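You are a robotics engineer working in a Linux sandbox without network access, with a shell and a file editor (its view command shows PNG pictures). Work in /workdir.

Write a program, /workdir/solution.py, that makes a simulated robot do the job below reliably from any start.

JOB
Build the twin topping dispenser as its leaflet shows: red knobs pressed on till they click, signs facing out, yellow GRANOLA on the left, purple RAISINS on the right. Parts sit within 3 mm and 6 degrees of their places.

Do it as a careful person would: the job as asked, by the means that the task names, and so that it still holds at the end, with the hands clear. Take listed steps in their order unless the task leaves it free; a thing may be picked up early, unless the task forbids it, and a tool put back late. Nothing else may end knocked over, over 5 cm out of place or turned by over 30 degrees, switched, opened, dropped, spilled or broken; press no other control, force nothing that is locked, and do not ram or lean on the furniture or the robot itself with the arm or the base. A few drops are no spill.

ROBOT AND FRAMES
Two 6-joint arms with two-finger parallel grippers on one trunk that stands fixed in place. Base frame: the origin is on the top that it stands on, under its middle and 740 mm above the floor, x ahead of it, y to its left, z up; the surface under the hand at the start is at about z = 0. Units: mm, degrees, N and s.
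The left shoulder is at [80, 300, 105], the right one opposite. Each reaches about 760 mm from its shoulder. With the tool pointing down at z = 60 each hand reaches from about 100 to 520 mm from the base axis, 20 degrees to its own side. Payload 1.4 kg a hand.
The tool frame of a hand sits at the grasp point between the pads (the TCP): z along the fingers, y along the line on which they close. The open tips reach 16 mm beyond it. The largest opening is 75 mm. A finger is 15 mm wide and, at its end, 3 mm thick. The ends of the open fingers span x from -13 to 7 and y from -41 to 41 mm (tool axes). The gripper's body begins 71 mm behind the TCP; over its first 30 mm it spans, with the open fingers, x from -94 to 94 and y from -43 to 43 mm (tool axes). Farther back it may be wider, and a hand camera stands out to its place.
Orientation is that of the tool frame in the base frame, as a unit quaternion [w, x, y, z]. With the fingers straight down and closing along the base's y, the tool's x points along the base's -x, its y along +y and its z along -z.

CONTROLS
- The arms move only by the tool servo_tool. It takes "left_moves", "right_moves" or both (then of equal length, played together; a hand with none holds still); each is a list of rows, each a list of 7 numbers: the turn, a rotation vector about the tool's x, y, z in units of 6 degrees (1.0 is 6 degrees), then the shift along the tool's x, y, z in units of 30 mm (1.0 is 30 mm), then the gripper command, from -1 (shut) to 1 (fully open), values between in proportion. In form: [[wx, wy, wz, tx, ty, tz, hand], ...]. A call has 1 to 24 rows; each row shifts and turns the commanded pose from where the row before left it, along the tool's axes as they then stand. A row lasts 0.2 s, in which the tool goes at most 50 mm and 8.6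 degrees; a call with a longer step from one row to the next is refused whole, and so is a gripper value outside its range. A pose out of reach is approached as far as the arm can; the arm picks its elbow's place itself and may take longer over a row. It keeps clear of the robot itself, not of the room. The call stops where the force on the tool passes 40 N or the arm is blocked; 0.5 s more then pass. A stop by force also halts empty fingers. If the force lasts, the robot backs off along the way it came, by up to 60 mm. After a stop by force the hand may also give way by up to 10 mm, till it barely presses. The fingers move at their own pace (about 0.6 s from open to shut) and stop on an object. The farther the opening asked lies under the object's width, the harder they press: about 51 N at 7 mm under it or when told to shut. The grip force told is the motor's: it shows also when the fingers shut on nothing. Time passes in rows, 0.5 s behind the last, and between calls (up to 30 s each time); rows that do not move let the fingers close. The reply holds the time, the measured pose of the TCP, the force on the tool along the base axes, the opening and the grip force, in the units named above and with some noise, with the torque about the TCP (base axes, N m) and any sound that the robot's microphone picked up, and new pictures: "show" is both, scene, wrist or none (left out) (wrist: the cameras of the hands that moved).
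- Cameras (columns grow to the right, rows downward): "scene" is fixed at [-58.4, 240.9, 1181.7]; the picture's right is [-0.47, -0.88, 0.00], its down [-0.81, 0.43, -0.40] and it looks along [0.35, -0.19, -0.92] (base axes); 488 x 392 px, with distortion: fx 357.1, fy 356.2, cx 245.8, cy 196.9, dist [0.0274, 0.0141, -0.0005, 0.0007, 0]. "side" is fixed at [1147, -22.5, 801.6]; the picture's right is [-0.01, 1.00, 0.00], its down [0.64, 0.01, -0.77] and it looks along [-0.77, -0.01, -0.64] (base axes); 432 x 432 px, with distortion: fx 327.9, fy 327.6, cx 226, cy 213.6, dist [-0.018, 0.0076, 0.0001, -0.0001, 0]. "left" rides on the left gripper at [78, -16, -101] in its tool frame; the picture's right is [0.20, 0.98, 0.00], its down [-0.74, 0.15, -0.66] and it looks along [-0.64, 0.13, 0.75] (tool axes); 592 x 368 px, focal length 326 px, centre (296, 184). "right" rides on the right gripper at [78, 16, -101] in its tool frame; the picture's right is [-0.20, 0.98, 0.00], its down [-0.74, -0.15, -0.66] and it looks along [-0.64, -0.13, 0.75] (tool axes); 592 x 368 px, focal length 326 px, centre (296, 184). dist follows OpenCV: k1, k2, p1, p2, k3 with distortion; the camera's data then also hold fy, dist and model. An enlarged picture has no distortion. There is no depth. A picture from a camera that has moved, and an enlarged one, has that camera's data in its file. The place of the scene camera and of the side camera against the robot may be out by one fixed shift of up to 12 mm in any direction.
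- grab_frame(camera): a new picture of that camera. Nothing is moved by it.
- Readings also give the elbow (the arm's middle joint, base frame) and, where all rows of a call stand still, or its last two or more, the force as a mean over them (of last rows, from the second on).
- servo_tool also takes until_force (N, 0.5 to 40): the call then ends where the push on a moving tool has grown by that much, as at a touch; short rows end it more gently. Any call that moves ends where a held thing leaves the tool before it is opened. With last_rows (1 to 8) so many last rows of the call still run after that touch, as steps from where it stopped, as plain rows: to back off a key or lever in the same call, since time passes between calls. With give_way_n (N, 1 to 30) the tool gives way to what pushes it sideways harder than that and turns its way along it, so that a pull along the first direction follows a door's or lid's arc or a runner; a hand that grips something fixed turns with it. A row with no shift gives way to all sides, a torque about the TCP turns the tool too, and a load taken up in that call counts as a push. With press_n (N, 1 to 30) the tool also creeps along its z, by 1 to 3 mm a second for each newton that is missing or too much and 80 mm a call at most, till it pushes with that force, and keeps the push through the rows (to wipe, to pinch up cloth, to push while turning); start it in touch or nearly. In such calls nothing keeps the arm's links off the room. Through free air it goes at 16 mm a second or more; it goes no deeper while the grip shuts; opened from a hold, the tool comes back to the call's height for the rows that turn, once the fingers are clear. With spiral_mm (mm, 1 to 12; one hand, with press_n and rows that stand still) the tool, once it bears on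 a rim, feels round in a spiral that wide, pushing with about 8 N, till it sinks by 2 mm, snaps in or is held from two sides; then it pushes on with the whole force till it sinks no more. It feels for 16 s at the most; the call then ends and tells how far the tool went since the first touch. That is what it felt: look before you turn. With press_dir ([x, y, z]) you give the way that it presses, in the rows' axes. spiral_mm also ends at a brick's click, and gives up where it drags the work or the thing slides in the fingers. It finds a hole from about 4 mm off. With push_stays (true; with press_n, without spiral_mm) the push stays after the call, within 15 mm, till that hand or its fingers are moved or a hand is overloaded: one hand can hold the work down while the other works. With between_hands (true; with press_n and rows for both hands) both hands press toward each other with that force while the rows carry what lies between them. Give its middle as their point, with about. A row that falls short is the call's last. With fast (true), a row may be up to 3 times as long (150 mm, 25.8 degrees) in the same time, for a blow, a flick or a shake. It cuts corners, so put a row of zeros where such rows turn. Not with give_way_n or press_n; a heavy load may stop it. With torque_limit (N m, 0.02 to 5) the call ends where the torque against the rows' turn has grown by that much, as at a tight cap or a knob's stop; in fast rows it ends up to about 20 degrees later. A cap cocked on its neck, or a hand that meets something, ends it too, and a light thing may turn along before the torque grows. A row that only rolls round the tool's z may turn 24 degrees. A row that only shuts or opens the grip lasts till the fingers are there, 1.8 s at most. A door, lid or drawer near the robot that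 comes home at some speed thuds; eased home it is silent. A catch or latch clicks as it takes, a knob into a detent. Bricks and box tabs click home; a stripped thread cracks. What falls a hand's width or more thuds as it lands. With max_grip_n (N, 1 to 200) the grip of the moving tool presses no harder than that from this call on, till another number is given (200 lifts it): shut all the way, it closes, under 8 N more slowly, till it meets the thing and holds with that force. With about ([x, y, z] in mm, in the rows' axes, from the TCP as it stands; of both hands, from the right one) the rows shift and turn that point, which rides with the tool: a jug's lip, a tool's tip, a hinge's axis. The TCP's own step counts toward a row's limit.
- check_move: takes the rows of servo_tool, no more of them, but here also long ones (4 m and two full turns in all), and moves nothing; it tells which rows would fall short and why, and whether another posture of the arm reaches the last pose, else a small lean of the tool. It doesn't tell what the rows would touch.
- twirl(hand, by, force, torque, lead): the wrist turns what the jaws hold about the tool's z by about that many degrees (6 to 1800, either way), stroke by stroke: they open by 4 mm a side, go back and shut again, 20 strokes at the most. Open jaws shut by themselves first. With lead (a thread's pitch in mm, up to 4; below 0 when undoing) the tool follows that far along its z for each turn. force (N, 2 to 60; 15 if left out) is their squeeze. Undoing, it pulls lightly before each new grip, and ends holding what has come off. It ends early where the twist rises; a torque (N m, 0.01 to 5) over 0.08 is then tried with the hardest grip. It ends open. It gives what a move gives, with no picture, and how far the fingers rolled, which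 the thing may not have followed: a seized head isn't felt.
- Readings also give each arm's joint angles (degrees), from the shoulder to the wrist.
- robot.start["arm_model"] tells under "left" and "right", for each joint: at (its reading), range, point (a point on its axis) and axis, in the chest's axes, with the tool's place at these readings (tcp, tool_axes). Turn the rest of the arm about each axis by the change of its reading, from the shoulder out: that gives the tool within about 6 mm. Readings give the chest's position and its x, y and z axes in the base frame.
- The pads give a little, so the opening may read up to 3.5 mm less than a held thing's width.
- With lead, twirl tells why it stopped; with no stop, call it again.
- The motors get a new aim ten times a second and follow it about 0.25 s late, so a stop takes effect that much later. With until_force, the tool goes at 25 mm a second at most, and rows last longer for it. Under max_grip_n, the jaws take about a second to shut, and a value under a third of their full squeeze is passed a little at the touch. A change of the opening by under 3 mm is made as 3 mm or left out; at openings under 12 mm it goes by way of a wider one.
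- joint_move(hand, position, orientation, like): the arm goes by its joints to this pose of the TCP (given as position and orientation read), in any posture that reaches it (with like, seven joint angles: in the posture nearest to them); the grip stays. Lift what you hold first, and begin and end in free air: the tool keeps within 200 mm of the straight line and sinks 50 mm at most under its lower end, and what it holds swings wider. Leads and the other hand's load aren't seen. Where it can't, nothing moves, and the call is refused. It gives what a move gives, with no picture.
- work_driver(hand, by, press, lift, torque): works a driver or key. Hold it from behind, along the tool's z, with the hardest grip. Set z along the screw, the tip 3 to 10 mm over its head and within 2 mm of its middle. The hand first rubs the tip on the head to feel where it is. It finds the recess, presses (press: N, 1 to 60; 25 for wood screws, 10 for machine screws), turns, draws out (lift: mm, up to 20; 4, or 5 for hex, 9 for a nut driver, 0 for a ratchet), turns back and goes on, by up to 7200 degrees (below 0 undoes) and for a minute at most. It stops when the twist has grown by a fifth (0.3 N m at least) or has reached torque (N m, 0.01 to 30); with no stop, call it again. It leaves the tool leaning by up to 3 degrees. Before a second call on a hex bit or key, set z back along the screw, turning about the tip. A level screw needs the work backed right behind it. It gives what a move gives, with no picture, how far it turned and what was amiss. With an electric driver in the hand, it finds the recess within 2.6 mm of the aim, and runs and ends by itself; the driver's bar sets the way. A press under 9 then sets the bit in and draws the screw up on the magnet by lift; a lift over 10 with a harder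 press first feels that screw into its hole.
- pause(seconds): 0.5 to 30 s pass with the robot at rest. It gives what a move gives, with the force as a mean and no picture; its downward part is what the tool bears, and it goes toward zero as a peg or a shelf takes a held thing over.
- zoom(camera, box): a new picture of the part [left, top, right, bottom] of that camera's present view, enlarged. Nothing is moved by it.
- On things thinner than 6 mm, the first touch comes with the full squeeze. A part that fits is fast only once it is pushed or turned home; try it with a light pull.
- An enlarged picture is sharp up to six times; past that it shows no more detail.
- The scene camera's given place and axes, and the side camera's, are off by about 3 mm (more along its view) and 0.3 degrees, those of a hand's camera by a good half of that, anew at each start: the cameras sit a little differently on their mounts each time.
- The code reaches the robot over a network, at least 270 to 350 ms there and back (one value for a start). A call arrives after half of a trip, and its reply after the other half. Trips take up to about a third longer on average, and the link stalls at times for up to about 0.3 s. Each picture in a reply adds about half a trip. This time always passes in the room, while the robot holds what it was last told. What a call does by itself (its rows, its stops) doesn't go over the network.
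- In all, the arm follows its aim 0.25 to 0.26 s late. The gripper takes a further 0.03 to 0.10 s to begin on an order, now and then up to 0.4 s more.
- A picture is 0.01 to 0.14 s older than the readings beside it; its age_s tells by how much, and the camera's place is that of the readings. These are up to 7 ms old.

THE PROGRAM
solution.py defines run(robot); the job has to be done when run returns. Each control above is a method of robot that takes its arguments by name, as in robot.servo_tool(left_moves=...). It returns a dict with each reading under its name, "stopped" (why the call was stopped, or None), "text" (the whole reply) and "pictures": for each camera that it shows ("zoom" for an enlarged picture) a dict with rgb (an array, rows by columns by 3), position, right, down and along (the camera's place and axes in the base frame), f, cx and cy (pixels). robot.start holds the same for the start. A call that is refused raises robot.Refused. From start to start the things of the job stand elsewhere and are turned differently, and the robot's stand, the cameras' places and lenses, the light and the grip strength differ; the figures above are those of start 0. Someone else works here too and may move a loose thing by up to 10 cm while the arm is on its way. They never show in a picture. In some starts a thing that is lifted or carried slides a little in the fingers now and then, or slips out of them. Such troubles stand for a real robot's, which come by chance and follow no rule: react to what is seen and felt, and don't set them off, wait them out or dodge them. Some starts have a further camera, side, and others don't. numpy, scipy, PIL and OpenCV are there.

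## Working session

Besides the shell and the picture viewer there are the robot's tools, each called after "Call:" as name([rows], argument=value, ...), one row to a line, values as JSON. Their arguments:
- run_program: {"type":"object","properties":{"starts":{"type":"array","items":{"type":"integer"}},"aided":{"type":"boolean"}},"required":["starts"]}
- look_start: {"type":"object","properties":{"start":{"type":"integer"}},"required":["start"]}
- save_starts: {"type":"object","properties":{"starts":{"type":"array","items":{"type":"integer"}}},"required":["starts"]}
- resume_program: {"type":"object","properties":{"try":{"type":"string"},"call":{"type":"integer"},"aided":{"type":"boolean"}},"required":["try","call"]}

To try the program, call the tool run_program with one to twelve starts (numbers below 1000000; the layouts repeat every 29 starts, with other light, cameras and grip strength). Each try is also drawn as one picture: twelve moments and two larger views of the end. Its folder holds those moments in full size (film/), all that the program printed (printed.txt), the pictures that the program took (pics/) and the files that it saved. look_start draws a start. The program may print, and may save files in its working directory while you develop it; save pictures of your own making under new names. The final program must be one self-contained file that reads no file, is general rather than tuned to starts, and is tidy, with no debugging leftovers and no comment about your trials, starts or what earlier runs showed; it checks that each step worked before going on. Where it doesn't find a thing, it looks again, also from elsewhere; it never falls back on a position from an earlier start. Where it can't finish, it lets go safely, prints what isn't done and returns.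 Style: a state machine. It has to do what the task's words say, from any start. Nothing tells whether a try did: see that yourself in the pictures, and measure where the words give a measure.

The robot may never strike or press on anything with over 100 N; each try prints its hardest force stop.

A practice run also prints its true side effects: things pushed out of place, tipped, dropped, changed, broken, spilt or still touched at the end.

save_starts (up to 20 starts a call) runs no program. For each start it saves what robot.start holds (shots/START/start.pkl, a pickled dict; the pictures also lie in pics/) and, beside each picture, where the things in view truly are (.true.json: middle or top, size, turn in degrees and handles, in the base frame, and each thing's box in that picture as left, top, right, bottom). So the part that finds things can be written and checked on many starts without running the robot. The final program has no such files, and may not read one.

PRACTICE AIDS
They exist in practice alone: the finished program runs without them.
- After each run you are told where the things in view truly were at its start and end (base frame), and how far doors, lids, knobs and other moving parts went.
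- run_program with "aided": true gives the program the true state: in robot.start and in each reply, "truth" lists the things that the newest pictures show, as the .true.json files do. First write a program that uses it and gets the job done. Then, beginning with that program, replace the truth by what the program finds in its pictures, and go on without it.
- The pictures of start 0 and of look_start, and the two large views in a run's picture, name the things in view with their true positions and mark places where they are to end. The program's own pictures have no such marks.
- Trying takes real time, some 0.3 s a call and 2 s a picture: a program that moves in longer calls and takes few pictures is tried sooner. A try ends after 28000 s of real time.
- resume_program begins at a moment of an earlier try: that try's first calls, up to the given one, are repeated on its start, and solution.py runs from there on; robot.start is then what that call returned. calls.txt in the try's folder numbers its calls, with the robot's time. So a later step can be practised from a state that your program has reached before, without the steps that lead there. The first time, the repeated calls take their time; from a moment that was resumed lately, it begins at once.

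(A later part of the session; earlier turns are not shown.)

```bash
cd /workdir && cat src/c_models.py src/g_kinds.py
```

```text
# ---------------------------------------------------------------- the things of the job
# In its own frame each stands as in the finished dispenser, with the front toward -y.

STATIONS = (-66.0, 66.0)
ALONG_Y = turn(X, 90)
BOTH_SIDES = (mirror(1), mirror(-1))


def corner_plates(shape, foot, tip, bevel, **how):
    """Eight bevelled plates that take the corners of a housing between them."""
    outline = [(30, foot), (32.5, foot), (32.5, tip), (32.2, tip), (30, bevel)]
    at = how.pop("at", np.eye(4))
    for quarter, side in itertools.product(turns(Z, 4), BOTH_SIDES):
        shape.piece(prism(outline, 1, (18.8, 32.5)), at @ quarter @ side, **how)


def stand_shape():
    s = Shape("dark")
    s.box((-130, 130), (-78, 78), (0, 9))
    s.box((-130, 130), (52, 60), (9, 77))
    s.box((-130, 130), (-36, 60), (77, 85))
    for x in STATIONS:
        at = shift(x, 0, 0)
        s.lathe([(24, 85), (23.15, 85), (23.15, 77)], at)
        s.box((-41.7, 41.7), (41.5, 47), (9, 15), at=at)
        for side in BOTH_SIDES:
            s.piece(prism([(41.7, 50), (46.7, 50), (46.7, -62), (45.7, -62), (41.7, -50.5)], 2, (9, 15)), at @ side)
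        corner_plates(s, 85, 108, 104.8, at=at)
    return s.finish()


def pan_shape():
    s, stretch = Shape("green"), (33.1, 47.6)
    s.box((-37.5, 37.5), (-52, 52), (0.1, 2.3), edges=False)
    s.ring([(4.9, 1), (6.4, 1), (6.9, 2.1), (6.9, 14.8), (6.3, 15.7), (5.4, 15.7), (4.9, 14.8)], 8, stretch)
    s.lathe([(0, 0), (5, 0), (6, 0.27), (6.73, 1), (7, 2), (7, 14.8), (6.84, 15.4), (6.4, 15.84), (5.8, 16), (5.2, 15.84),
             (4.76, 15.4), (4.6, 14.8), (4.6, 2.7), (0, 2.4)], None, 16, stretch)
    s.box((-13.6, 13.6), (-70.3, -54.4), (6, 21.5))
    return s.finish()


def chute_shape():
    s = Shape("dark")
    s.lathe([(18.5, 0), (21.7, 0), (21.7, 27.6), (28.5, 27.6), (28.5, 38), (25.2, 38), (18.5, 27.5), (18.5, 0)])
    s.ring([(19.3, 0), (21.6, 0), (21.6, 27.6), (19.3, 27.6)])
    s.ring([(19.3, 27.6), (28.4, 27.6), (28.4, 38), (26.2, 38)])
    return s.finish()


def housing_shape():
    s = Shape("white")
    for half in turns(Z, 2):
        s.box((26, 29), (-29, 29), (0, 40), at=half)
        s.box((-5.5, 5.5), (26, 29), (0, 27.2), at=half)
        for side in BOTH_SIDES:
            s.piece(prism([(26, 0), (26, 40), (7.3, 40), (5.5, 36.8), (5.5, 0)], 1, (26, 29)), half @ side)
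    return s.finish()


def wheel_shape():
    s = Shape("orange")
    s.lathe([(0, -31.5), (3.8, -31.5), (5, -30), (5, -24.6), (8.9, -24.6), (8.9, 24.6), (5, 24.6), (5, 51),
             (3.8, 52.5), (0, 52.5)], ALONG_Y)
    s.rod(8.9, (-24.6, 24.6), ALONG_Y)
    s.rod(5, (-30, 51), ALONG_Y, tinted=False)
    for sixth in turns(Y, 6):
        s.box((8.5, 22.9), (-22, 22), (-1, 1), at=sixth)
    return s.finish()


def knob_shape():
    s = Shape("red")
    s.lathe([(0, 0), (11.7, 0), (11.7, 16), (20.4, 16), (20.4, 27.3), (19, 29), (0, 29)])
    s.rod(11.7, (0, 16))
    s.rod(20.2, (16, 27.3))
    s.rod(18.8, (27.3, 29))
    return s.finish()


def hopper_shape():
    s = Shape("clear")
    funnel = np.array([(a - d, b * (a - d), z) for a, z in ((29, 27.7), (48, 49.5)) for d in (0, 2.5) for b in (-1, 1)])
    for quarter in turns(Z, 4):
        s.box((45.5, 48), (-48, 45.5), (49.5, 106), at=quarter, clear=True)
        s.piece(funnel, quarter, clear=True)
        s.box((26.5, 29), (-29, 26.5), (15, 27.7), at=quarter, clear=True, tinted=False)
        s.box((26, 32.5), (-32.5, 26), (12, 15), at=quarter, tinted=False)
    corner_plates(s, 12, 0, 3, tinted=False)
    s.box((-30, 30), (-55.8, -48), (61, 64), tinted=False)
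    for side in BOTH_SIDES:
        s.box((26.7, 30), (-54, -48), (64, 92.3), at=side, tinted=False)
        s.box((21.6, 30), (-55.8, -54), (64, 92.3), at=side, tinted=False)
    return s.finish()


def sign_shape(tint):
    s = Shape(tint)
    s.box((-25, 25), (-2, 2), (0, 36))
    return s.finish()


def cover_shape():
    s = Shape("dark")
    s.box((-48, 48), (-48, 48), (7, 10.2))
    s.box((-42.7, 42.7), (-42.7, 42.7), (0, 7))
    s.lathe([(12.7, 10.2), (11.7, 10.2), (11.7, 29), (10.4, 31), (0, 31)])
    s.rod(11.7, (10.2, 29))
    return s.finish()


def rack_shape():
    s = Shape("dark")
    s.box((-34.5, 34.5), (-42, 42), (0, 3.6))
    for y, side in itertools.product((-26, 26), (1, -1)):
        rail = [(2.5, 3.6), (6.7, 3.6), (6.7, 13.2), (3.8, 13.2), (2.5, 11.3)]
        s.piece(prism(rail, 0, (-28.8, 28.8)), shift(0, y, 0) @ mirror(1, side))
    return s.finish()


def leaflet_shape():
    s = Shape("white")
    s.box((-210, 210), (0, 2), (0, 297), at=turn(X, -30))
    s.piece(prism([(8, 0), (210, 0), (130, 205)], 0, (-140, 140)), edges=False, tinted=False)
    return s.finish()


def finger_shape():
    """A finger, somewhat enlarged, as it hides things from the hand's camera."""
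    s = Shape()
    tip = [(x, y, 17.5) for x in (-12, 9) for y in (-1.5, 6)]
    s.piece(np.array(tip + [(x, y, -60) for x in (-88, 12) for y in (-2, 32)], float))
    s.box((-100, 12), (-40, 32), (-72, -57))
    return s.finish()


# ---------------------------------------------------------------- how each kind of part is held and put in

PAD = np.array([-2.0, 0.0, 8.0])


def pinch(point, axis, width, cost=0.0, depth=PAD[2]):
    """Holds (tool pose in the part, width, cost) that close along an axis on a point, from all around that axis."""
    axis = unit(axis)
    first = unit(cross(axis, X if abs(axis[2]) > 0.9 else Z))
    frame = axes_pose(point, first, axis, cross(first, axis))
    return [(frame @ flip @ lean @ shift(-PAD[0], 0, -depth), width, cost) for flip in turns(Z, 2) for lean in turns(Y, 40)]


def pushes(point, lowest):
    """Holds in which the fingertips, a little apart, stand before a point to push it along y."""
    finger = FINGER_BALLS + (0, NARROWEST / 2, 0, 0)
    holds = []
    for lean, side, roll in itertools.product(range(0, 61, 15), range(-40, 41, 20), turns(Z, 8)):
        tool = turn(X, 180 + lean) @ turn(Y, side) @ roll
        x, y, z, r = carry(tool, np.vstack([finger, finger * (1, -1, 1, 1)])).T
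        rise = lowest - (z - r).min()
        first = np.argmax(np.where(z + rise - r < 2 * point[2] - lowest, y + r, -np.inf))
        holds.append((moved(tool, (point[0] - x[first], point[1] - 1 - y[first] - r[first], rise)), 0.0, 0.0))
    return holds


def downward(heights, drops=(0,)):
    """Ways straight down, one for each height at which the part may be let go."""
    return [[(0, 0, h) for h in (*heights, drop)] for drop in drops]


SIGNS = ("granola", "raisins")
HALF_TURN = turn(Z, 180)
LOOKALIKES = {"stand": [HALF_TURN], "pan": [HALF_TURN], "housing": [turn(Z, 90)], "wheel": [HALF_TURN],
              "hopper": list(turns(Z, 4)[1:]), "leaflet": [shift(105, 0, 0), shift(-105, 0, 0)]}


class Kind:
    """Each way lists offsets from the seat: those where the part is lined up, one just inside the base part,
    and the one where it is let go."""

    def __init__(self, name, shape, symmetry=None, holds=(), seat=None, base=None, ways=(), rests=(), grip=200):
        self.name, self.shape, self.seat, self.base, self.grip = name, shape, seat, base, grip
        self.symmetry = np.eye(4)[None] if symmetry is None else symmetry
        self.looks = [np.eye(4)] + LOOKALIKES.get(name, [])
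        self.ways = np.array(ways, float)
        self.rests = [moved(R, -Z * apply(R, shape.hull)[:, 2].min()) for R in (np.eye(4), *rests)]
        self.perches = self.rests
        self.delivered = moved(self.rests[0], 4 * Z * (name in SIGNS))
        twins = {min(map(tuple, (self.symmetry @ hold[0] + 1e-4).round(1).reshape(-1, 16))): hold for hold in holds}
        self.holds = list(twins.values())

    def period(self, rest):
        """The turn on the table after which the thing looks the same again."""
        return 360 / np.isclose((rest @ self.symmetry @ inv(rest))[:, 2, 2], 1).sum()

    def twin(self, pose, like):
        """Of the poses that look the same as this one, the one nearest to like."""
        twins = pose @ self.symmetry
        return twins[np.argmax((twins[:, :3, :3] * like[:3, :3]).sum((1, 2)))]


def make_kinds():
    quarters = turns(Z, 4)[:, :3, :3]
    pan = pinch((0, -65.5, 16), X, 27.2, 0, 10) + pinch((0, 53.2, 13), Y, 2.4, 1, 10) \
        + [h for x in (-38.8, 38.8) for y in (0, -37) for h in pinch((x, y, 14), X, 2.4, 1 - y / 37, 10)] \
        + [h for x in (-24, 24) for h in pinch((x, -53.2, 13), Y, 2.4, 2, 10)]
    housing = pinch((0, 0, 28), X, 58) + pinch((0, 0, 22), Y, 58, 1) + pinch((27.5, 0, 33), X, 3, 4) \
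        + [h for x in (-15, 15) for h in pinch((x, 27.5, 34), Y, 3, 6, 10)]
    wheel = pinch((0, 0, 17), X, 24.6) + pinch((0, 0, 19), Y, 44, 0.5, 10) + pinch((0, -41, 0), X, 10, 1.5)
    hopper = [h for R in quarters for y in (-27, 0, 27) for h in pinch(R @ (46.75, y, 94), R @ X, 2.5, abs(y) / 15)]
    sign = pinch((0, 0, 33), Y, 4, 0.5, 11) + pinch((0, 0, 32), X, 50, 0, 11)
    cover = [h for a in range(0, 90, 18) for h in pinch((0, 0, 23), turn(Z, a)[:3, 0], 23.4, 0, 9)]
    signs = [Kind(name, sign_shape(tint), None, sign, shift(0, -51, 187.4), "hopper", downward((50, 31.5, 23), (15, 18, 21)))
             for name, tint in zip(SIGNS, ("yellow", "purple"))]
    under_shelf = [[(x, y, z), (0, end - 3, z), (0, end - 3, 10), (0, end - 3, drop), (0, end, drop)]
                   for x, y in ((0, -92), (-120, -30), (120, -30)) for z in (18, 40) for end, drop in ((0, 0.5), (-22, 2.5))]
    kinds = [
        Kind("stand", stand_shape()), Kind("rack", rack_shape(), turns(Z, 2)), Kind("leaflet", leaflet_shape()),
        Kind("pan", pan_shape(), None, pan, shift(0, -13.2, 9), None, under_shelf),
        Kind("chute", chute_shape(), turns(Z, 24), pinch((0, 0, 33), X, 57), shift(0, 0, 57.4), None,
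             downward((62, 31, 23), (0, 8, 12, 16))),
        Kind("housing", housing_shape(), turns(Z, 2), housing, shift(0, 0, 95.4), None, downward((32, 16, 6), (0, 3))),
        Kind("wheel", wheel_shape(), turns(Y, 6), wheel, shift(0, 0, 127.6), "housing", downward((44, 19.5, 7), (0, 3))),
        Kind("knob", knob_shape(), turns(Z, 24), pinch((0, 0, 22), X, 40.8) + pinch((0, 0, 22), X, 40.8, 0.5, 12),
             shift(0, -32, 127.6) @ ALONG_Y, "wheel", [[(0, -y, 0) for y in (38, 24, 15, 0)]], [turn(X, 61)]),
        Kind("hopper", hopper_shape(), None, hopper, shift(0, 0, 123.4), "housing", downward((38, 15.5, 5))),
        *signs,
        Kind("cover", cover_shape(), turns(Z, 4), cover, shift(0, 0, 222.4), "hopper", downward((24, 10, 3), (0, 2)))]
    return {kind.name: kind for kind in kinds}


STOCK = {"leaflet": 1, "stand": 1, "pan": 2, "wheel": 2, "knob": 2, "granola": 1, "raisins": 1, "rack": 1, "housing": 2,
         "cover": 2, "chute": 2, "hopper": 2}
STEPS = (("pan", "pan"), ("chute", "chute"), ("housing", "housing"), ("wheel", "wheel"), ("knob", "knob"),
         ("hopper", "hopper"), SIGNS, ("cover", "cover"))


class Thing(Node):
    """A thing that lies on the table, rides in a hand, or sits at a station of the stand."""

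    def __init__(self, kind, pose):
        super().__init__(pose, shape=kind.shape)
        self.kind, self.station, self.relays = kind, None, 0

    def ride_on(self, parent, pose):
        self.parent = parent
        self.pose = pose

    @property
    def carried(self):
        return self.parent is not None and not isinstance(self.parent, Thing)

    @property
    def middle(self):
        return apply(self.pose, self.shape.middle)
```

```bash
cd /workdir && cat src/j_job.py
```

```text
# ---------------------------------------------------------------- the job

ASIDE = np.array([135.0, 12, 35, 10, 0, 0])
HOME = np.array([60.0, -15, 68, 55, 0, 0])
CRAMPED, PATIENCE = 14.0, 8
PROBES = ((0, 0), (0, 0), (1.1, 0.6), (-1.1, -0.6), (-1.1, 1.1), (1.1, -1.1), (2, 0), (-2, 0), (0, 2), (0, -2))


def outward(arm, q):
    return q * (SIDE[arm.name], 1, 1, 1, 1, 1)


class Job:
    """The state machine: each state does one step, checks it and gives the state that comes next."""

    def __init__(self, robot):
        self.rig = Rig(robot)
        self.bench = Bench(self.rig)
        self.sight = Sight(self.bench)
        self.arms = list(self.rig.arms.values())
        self.state, self.move, self.station = self.wake, None, None
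        self.calibrated, self.stage, self.probes, self.setbacks = False, 0, 0, {}

    def step(self):
        try:
            self.state = self.state()
        except Setback as setback:
            print(f"{self.state.__name__}: {setback}")
            self.trouble, self.state = setback, self.recover

    # -------- ways of moving

    def other(self, arm):
        return self.rig.arms[OTHER[arm.name]]

    def make_way(self, arm, postures):
        """Send the other arm home if it stands where this one has to go."""
        other = self.other(arm)
        balls = arm.balls(np.array(postures), WIDEST).reshape(-1, 4)
        for retreat in (HOME, ASIDE):
            if ball_gaps(balls, other.balls(other.q, other.gap)).min() < 55:
                self.travel(other, outward(other, retreat))

    def route(self, arm, goal):
        try:
            return self.bench.route(arm, goal)
        except Setback:
            other = self.other(arm)
            self.rig.move({other: self.bench.route(other, outward(other, HOME))})
            return self.bench.route(arm, goal)

    def travel(self, arm, goal):
        self.rig.move({arm: self.route(arm, goal)})

    def posture(self, arm, tool):
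        q = arm.solve(tool)
        if leeway(q) < 0:
            raise Setback(f"the {arm.name} arm doesn't reach")
        return q

    def arrive(self, arm, tool, check):
        """Travel to a pose, stopping a hand's width short of it to check that nothing has moved."""
        path = np.vstack([arm.goal, paced(arm, [arm.goal, *self.route(arm, self.posture(arm, tool))], 10)])
        left = np.linalg.norm(arm.frames(path)[:, 6, :3, 3] - tool[:3, 3], axis=1)
        stop = max(np.flatnonzero(left > 70), default=0)
        if stop:
            self.rig.move({arm: path[1:stop + 1]})
            self.rig.settle(arm, 3, 1)
        before = {t: t.pose for t in self.bench.things if t is not arm.load}
        check()
        if any(apart(pose, t.pose)[0] > 8 or apart(pose, t.pose)[1] > 10 for t, pose in before.items()):
            return False
        self.rig.move({arm: path[stop + 1:]}, 18)
        return True

    def watch(self, arm, postures, points):
        """Let the other arm look at the points from across this arm's own line of sight."""
        other, point = self.other(arm), points.mean(0)
        busy = arm.balls(np.array(postures), arm.gap)
        own_line = unit((arm.frames(postures[-1])[6] @ arm.camera.local)[:3, 3] - point)
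        q, eyes = self.bench.viewpoints(other, point, 220, 720)
        if self.rig.sees(other.name, point + 40 * np.vstack([np.eye(3), -np.eye(3)])) > 0.9:
            q, eyes = np.vstack([q, other.goal]), np.vstack([eyes, other.camera.pose[:3, 3]])
        lines, way = unit(eyes - point), np.linalg.norm(q - other.goal, axis=1)
        cost = 2 * (lines @ own_line) ** 2 + 1.5 * np.abs(lines[:, 2] - 0.35) + np.linalg.norm(eyes - point, axis=1) / 700 \
            + np.minimum(way / 40, 0.6) + way / 400 + np.maximum(150 - SIDE[other.name] * eyes[:, 1], 0) / 200
        index = np.argsort(cost)[:500]
        index = index[ball_gaps(other.balls(q[index], other.gap)[:, ::3], busy.reshape(-1, 4)[::3]).min(1, initial=999) > 75][:200]
        index = index[self.bench.room(other, q[index]) > 30][:40]
        blockers = np.vstack([busy[-1], FURNITURE])
        cost = [cost[k] - 4 * self.bench.exposure(eyes[k], points, blockers, arm.load) / len(points) for k in index]
        if cost and way[index[np.argmin(cost)]] > 0.1:
            self.travel(other, q[index[np.argmin(cost)]])
        self.make_way(arm, postures)

    # -------- finding the parts

    def wake(self):
        self.rig.move({arm: [lifted(arm.q, VIA_POSTURES[0], 1), outward(arm, HOME), outward(arm, ASIDE)] for arm in self.arms})
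        return self.survey

    def survey(self):
        """With the arms out of the way, find the things that are new or no longer where they were."""
        for arm in self.arms:
            goal = outward(arm, ASIDE if arm.load is None else HOME)
            if norm(arm.goal - goal) > 1:
                self.travel(arm, goal)
        points = table_points(40)
        view = self.rig.panorama("scene", np.vstack([points, points[points[:, 0] > 500] + 260 * Z]), 0.8)
        if self.bench.things:
            fit = self.sight.fit([view])
            fit.undo()
            for thing in [t for t in self.bench.things if t.parent is None and fit.seen[t] > 12 and fit.support[t] < 0.3]:
                self.sight.forget(thing)
        self.sight.find(view)
        if self.sight.missing():
            self.sight.find(view, tumbled=True)
        self.sight.fit([view]).accept()
        self.bench.map_clutter(view)
        if self.sight.missing():
            print("missing", self.sight.missing())
        if not self.calibrated:
            return self.calibrate
        return self.choose if self.move is None or self.move.arm.load is None else self.carry

    def calibrate(self):
        """Each arm learns where its hand truly is by looking at the things from postures that differ widely."""
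        votes = {thing: np.zeros(len(thing.kind.looks)) for thing in self.bench.things if len(thing.kind.looks) > 1}
        for arm in self.arms:
            near = sorted(self.bench.things, key=lambda t: norm(t.middle - arm.shoulder[:3, 3] - 250 * X))[:8]
            point, done = np.mean([t.middle for t in near], axis=0), []
            postures, eyes = self.bench.viewpoints(arm, point, 300, 600)
            postures = postures[(eyes[:, 2] > 230) & (np.abs(postures[:, 0]) < 100)][:400]
            postures = postures[(self.bench.room(arm, postures) > 35) & (arm.balls(postures, WIDEST)[:, :-LINK_COUNT, 2].min(1) > 150)]
            for _ in range(8):
                spread = [np.linalg.norm(postures - q, axis=1) for q in done] or [-np.linalg.norm(postures - lifted(postures, VIA_POSTURES[0], 1) * (1, 1, 1, 1, 0, 0), axis=1)]
                best = np.argmax(np.min(spread, axis=0))
                self.travel(arm, postures[best])
                view = self.rig.view(arm.name)
                fit = self.sight.fit([view])
                if sum(fit.support[t] * fit.seen[t] for t in fit.things) > 0.3 * sum(fit.seen.values()) + 20:
                    fit.accept()
                    done.append(postures[best])
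                    for thing in votes:
                        votes[thing] += self.sight.audit(view, thing) if fit.seen[thing] > 15 else 0
                else:
                    fit.undo()
                postures = np.delete(postures, best, 0)
                if len(done) == 4:
                    break
            self.travel(arm, outward(arm, HOME))
        for thing, vote in votes.items():
            print(thing.kind.name, vote.round())
            if vote.max() > 1.1 * vote[0] + 5:
                thing.pose = thing.pose @ thing.kind.looks[vote.argmax()]
                self.sight.unsettle(thing)
        self.calibrated = True
        return self.choose

    # -------- bringing a part

    def open_seats(self):
        """The kinds and stations of the first step that isn't done."""
        for step in STEPS:
            seats = [(name, k) for k, name in enumerate(step) if not any(t.station == k for t in self.bench.all(name))]
            if seats:
                return seats
        return []

    def choose(self):
        self.bench.busy = np.zeros((0, 3))
        for pan in self.bench.all("pan"):
            if pan.station is not None and not self.sits(pan):
                return self.plan_shove(pan)
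        seats = self.open_seats()
        if not seats:
            return self.finish
        moves = {(thing, station): plan_move(self.bench, thing, station)
                 for name, station in seats for thing in self.bench.all(name) if thing.station is None}
        if not moves:
            raise Setback(f"no {seats[0][0]} is to be seen")

        def total(pair):
            later = [m.cost for (t, s), m in moves.items() if t is not pair[0] and s != pair[1]]
            return min(moves[pair].cost, 999) + 0.99 * min(later + [99]) - 0.5 * pair[0].relays * (len(moves) > 1)

        thing, self.station = min(moves, key=total)
        self.move = moves[thing, self.station]
        return self.begin(lambda: plan_move(self.bench, thing, self.station), self.approach, self.choose)

    def begin(self, plan, onward, again):
        """Go on with the planned move, or first with one that makes room for it."""
        thing = self.move.thing
        if self.move.cost > CRAMPED:
            clearing = plan_clearing(self.bench, plan, self.move.cost, thing, self.station)
            if clearing:
                self.move, self.station, onward = clearing, None, self.approach
        if not np.isfinite(self.move.cost):
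            raise Setback(f"no hand can bring the {thing.kind.name} to its place")
        move = self.move
        taking = [moved(move.thing.pose, offset) @ move.hold for offset in LIFT[0, [0, -1]]]
        return onward if self.allowed(self.way_tools(move.hold)) and (onward != self.approach or self.allowed(taking)) else again

    def way_tools(self, hold):
        return [self.place(offset) @ hold for offset in self.move.way]

    def allowed(self, tools):
        """Ask the robot about poses of the hand; what it refuses is shunned from now on."""
        arm = self.move.arm
        postures = arm.solve(np.array(tools))
        if self.rig.allows(arm, postures):
            return True
        self.bench.taboo.append((arm, postures[-1]))
        if len(self.bench.taboo) > 60:
            raise Setback("the robot's own body is in the way")
        return False

    def approach(self):
        arm, thing = self.move.arm, self.move.thing
        tool = thing.pose @ self.move.hold
        self.make_way(arm, [self.posture(arm, tool)])
        arm.opening = float(spare(self.move.width))
        if not self.arrive(arm, moved(tool, STAND_OFF * backward(tool)), lambda: self.sight.look(thing, arm)):
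            return self.choose
        self.rig.settle(arm, 2, 1)
        self.sight.look(thing, arm)
        way, angle = apart(tool, thing.pose @ self.move.hold)
        return self.grasp if way < 10 and angle < 10 else self.choose

    def grasp(self):
        arm, thing, hold = self.move.arm, self.move.thing, self.move.hold
        tool = thing.pose @ hold
        self.rig.line(arm, moved(tool, 16 * backward(tool)))
        self.rig.line(arm, tool)
        if norm(arm.lag()[3:]) > 6:
            raise Setback("the fingers met something")
        self.rig.settle(arm, 1.0, 2)
        self.rig.grip(arm, 0, max_grip_n=thing.kind.grip)
        miss = twist(shift(-PAD) @ inv(arm.hand.pose) @ thing.pose @ hold @ shift(PAD)) * (0, 1, 0, 1, 0, 1)
        if abs(arm.gap + 1.5 - self.move.width) > 4:
            raise Setback(f"the fingers shut to {arm.gap} mm")
        arm.load, lift = thing, LIFT[0, 0] if thing.parent is None else self.bench.stand.pose[:3, :3] @ thing.kind.ways[0, -3]
        thing.ride_on(arm.hand, arm.hand.pose @ shift(PAD) @ untwist(miss) @ shift(-PAD) @ inv(hold))
        self.sight.unsettle(thing)
        self.rig.line(arm, moved(tool, lift))
        self.sight.look(thing, arm)
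        return self.carry

    def place(self, offset):
        """Where the carried part is to be at an offset of its way."""
        site = self.move.target
        if site.station is None:
            return moved(site.pose @ self.move.twin, offset)
        return moved(self.bench.seat(site.thing.kind, site.station) @ self.move.twin, self.bench.stand.pose[:3, :3] @ offset)

    def tool_at(self, offset):
        return self.place(offset) @ inv(self.move.thing.local)

    def carry(self):
        arm, thing = self.move.arm, self.move.thing
        self.move = plan_move(self.bench, thing, self.station, arm, self.move.width, self.move.cost + 3)
        if not np.isfinite(self.move.cost):
            raise Setback(f"the {thing.kind.name} can't be put down")
        if not self.allowed(self.way_tools(inv(thing.local))):
            return self.carry
        self.stage, self.probes = 0, 0
        postures, seated = [self.posture(arm, self.tool_at(offset)) for offset in self.move.way[:-2]], self.move.target.station is not None
        if seated:
            self.watch(arm, postures, apply(self.place(self.move.way[-3]), thing.shape.skin))
        else:
            self.make_way(arm, postures)
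        way, angle = apart(thing.pose, self.place(self.move.way[-3]))
        if seated and way < 15 and angle < 15:
            self.stage = len(self.move.way) - 3
        elif not self.arrive(arm, self.tool_at(self.move.way[0]), lambda: self.sight.look(thing, arm)):
            return self.carry
        return self.line_up if seated else self.set_down

    def let_go(self, parent, pose):
        arm, thing, out = self.move.arm, self.move.thing, self.move.target.out
        self.rig.grip(arm, spare(self.move.width, True))
        arm.load, thing.station = None, self.move.target.station
        thing.ride_on(parent, pose)
        self.sight.unsettle(thing)
        tool = arm.frames(arm.goal)[6]
        self.rig.line(arm, moved(tool, STAND_OFF * backward(tool, out)))

    def set_down(self):
        arm, thing = self.move.arm, self.move.thing
        self.rig.settle(arm, 1.5, 2)
        self.sight.look(thing, arm)
        self.rig.line(arm, self.tool_at(np.zeros(3)))
        self.rig.settle(arm, 1.0, 1)
        pose = self.place(np.zeros(3))
        thing.relays += 1
        self.let_go(None, moved(pose, (thing.pose - pose)[:3, 3] * (1, 1, 0)))
        self.sight.look(thing, arm)
        return self.choose

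    # -------- putting it in

    def miss(self, offset):
        """How far the carried part is from its way, across it and along it, and how far it is turned."""
        thing, place, out = self.move.thing, self.place(offset), self.move.target.out
        error = thing.pose[:3, 3] - place[:3, 3]
        return norm(error - (error @ out) * out), error @ out, apart(thing.pose, place)[1]

    def line_up(self):
        """Go to the next point of the way and correct by sight, most closely at the last one before the seat."""
        arm, thing, way = self.move.arm, self.move.thing, self.move.way
        last, offset = self.stage == len(way) - 3, way[self.stage]
        if last:
            offset = offset + self.aside()
        for attempt in range(6):
            within = 0.6 + 0.12 * attempt if last else 3.0
            self.rig.line(arm, self.tool_at(offset))
            self.rig.settle(arm, within + 0.1, 2)
            self.sight.look(thing, arm, afar=True)
            across, along, angle = self.miss(offset)
            if across < within and abs(along) < 1.5 + within and angle < 0.3 + within:
                self.stage += not last
                return self.insert if last else self.line_up
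        raise Setback(f"the {thing.kind.name} doesn't come into line")

    def aside(self):
        """After a miss, the part is tried a little off the line that the pictures give."""
        u, v = PROBES[self.probes]
        return u * X + v * (Z if self.move.thing.kind.name == "knob" else Y)

    def insert(self):
        arm, way = self.move.arm, self.move.way
        for offset in (way[-2] + self.aside(), way[-1]):
            self.rig.line(arm, self.tool_at(offset), 6)
            self.rig.settle(arm, 1.2, 1)
            if self.miss(offset)[1] > 1.8:
                self.sight.look(self.move.thing, arm, afar=True)
            if self.miss(offset)[1] > 2.8:
                self.rig.line(arm, self.tool_at(way[-3]))
                self.probes += 1
                if self.probes == len(PROBES):
                    raise Setback(f"the {self.move.thing.kind.name} doesn't go in")
                return self.line_up
        self.rig.settle(arm, 1.2, 2)
        return self.release

    def release(self):
        self.let_go(self.bench.stand, self.place(self.move.way[-1] * (1, 1, 0)))
        return self.inspect

    def sits(self, thing):
        seat = self.bench.seat(thing.kind, thing.station)
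        way, angle = apart(thing.kind.twin(thing.pose, seat), seat)
        return way < 2.4 and angle < 3.5

    def inspect(self):
        """A part that doesn't sit is taken up again, but a pan that lies in its rails is pushed home."""
        arm, thing = self.move.arm, self.move.thing
        for _ in range(2):
            self.sight.look(thing, arm, afar=True)
            if self.sits(thing):
                break
        seat = self.bench.seat(thing.kind, thing.station)
        error = twist(inv(seat) @ thing.kind.twin(thing.pose, seat))
        print(f"{thing.kind.name} {self.station}: {error.round(1)}")
        if not self.sits(thing):
            self.count_setback()
            if thing.kind.name != "pan" or np.abs(error[[0, 1, 2, 3, 5]]).max() > 2.5:
                thing.station = None
        return self.choose

    def shortness(self, pan):
        return -(inv(self.bench.seat(pan.kind, pan.station)) @ pan.pose)[1, 3]

    def plan_shove(self, pan):
        self.move, self.station = plan_push(self.bench, pan, self.shortness(pan)), pan.station
        return self.begin(lambda: plan_push(self.bench, pan, self.shortness(pan)), self.shove, self.choose)

    def shove(self):
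        arm, pan, way = self.move.arm, self.move.thing, self.move.way
        tools = self.way_tools(self.move.hold)
        self.make_way(arm, [self.posture(arm, tools[1])])
        arm.opening = NARROWEST
        if not self.arrive(arm, tools[0], lambda: self.sight.look(pan, arm)):
            return self.choose
        self.rig.settle(arm, 1.5, 2)
        self.sight.look(pan, arm)
        for offset in (way[1], way[-1] + 2 * Y):
            self.rig.line(arm, self.place(offset) @ self.move.hold, 6)
            self.rig.settle(arm, 1.5, 3)
        pan.pose = self.place(np.zeros(3))
        self.sight.unsettle(pan)
        for offset in (way[1], way[0]):
            self.rig.line(arm, self.place(offset) @ self.move.hold)
        return self.inspect

    # -------- setbacks and the end

    def count_setback(self):
        done = sum(t.station is not None for t in self.bench.things)
        self.setbacks[done] = self.setbacks.get(done, 0) + 1
        return self.setbacks[done]

    def back_off(self, arm):
        """Stop pressing on whatever holds the arm back, and go some way back along its trail."""
        if arm.load is None and arm.gap < arm.opening + 3:
            arm.opening = max(arm.opening, float(spare(self.move.width if self.move else WIDEST)))
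        trail = np.array([*arm.trail, arm.q])
        places = arm.reading_at(trail)[:, :3, 3]
        nearest = np.argmin(np.linalg.norm(places[:-1] - places[-1], axis=1)) if arm.trail else 0
        back = trail[nearest::-1]
        way = np.cumsum(np.linalg.norm(np.diff(places[nearest::-1], axis=0, prepend=places[-1:]), axis=1))
        enough = (way > 15) & (self.bench.room(arm, back) > 6) | (way > 70)
        arm.goal, arm.trim = arm.q, np.zeros(6)
        self.rig.grip(arm, arm.opening)
        self.rig.move({arm: back[:np.argmax(enough) + 1 if enough.any() else None]}, CREEP, slack=25)

    def recover(self):
        if self.count_setback() > PATIENCE:
            return self.give_up
        arm = self.move.arm if self.move else None
        if isinstance(self.trouble, Lost) and self.trouble.thing in self.bench.things:
            thing = self.trouble.thing
            if arm and thing is arm.load:
                arm.load = None
            self.sight.forget(thing)
        for each in self.arms:
            if each.jolted or each is arm and self.bench.room(each, each.q[None])[0] < 6:
                self.back_off(each)
                each.jolted = False
        return self.survey

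    def give_up(self):
        return None

    def finish(self):
        for arm in self.arms:
            self.travel(arm, outward(arm, HOME))
        return None


def run(robot):
    job = Job(robot)
    while job.state:
        job.step()
```

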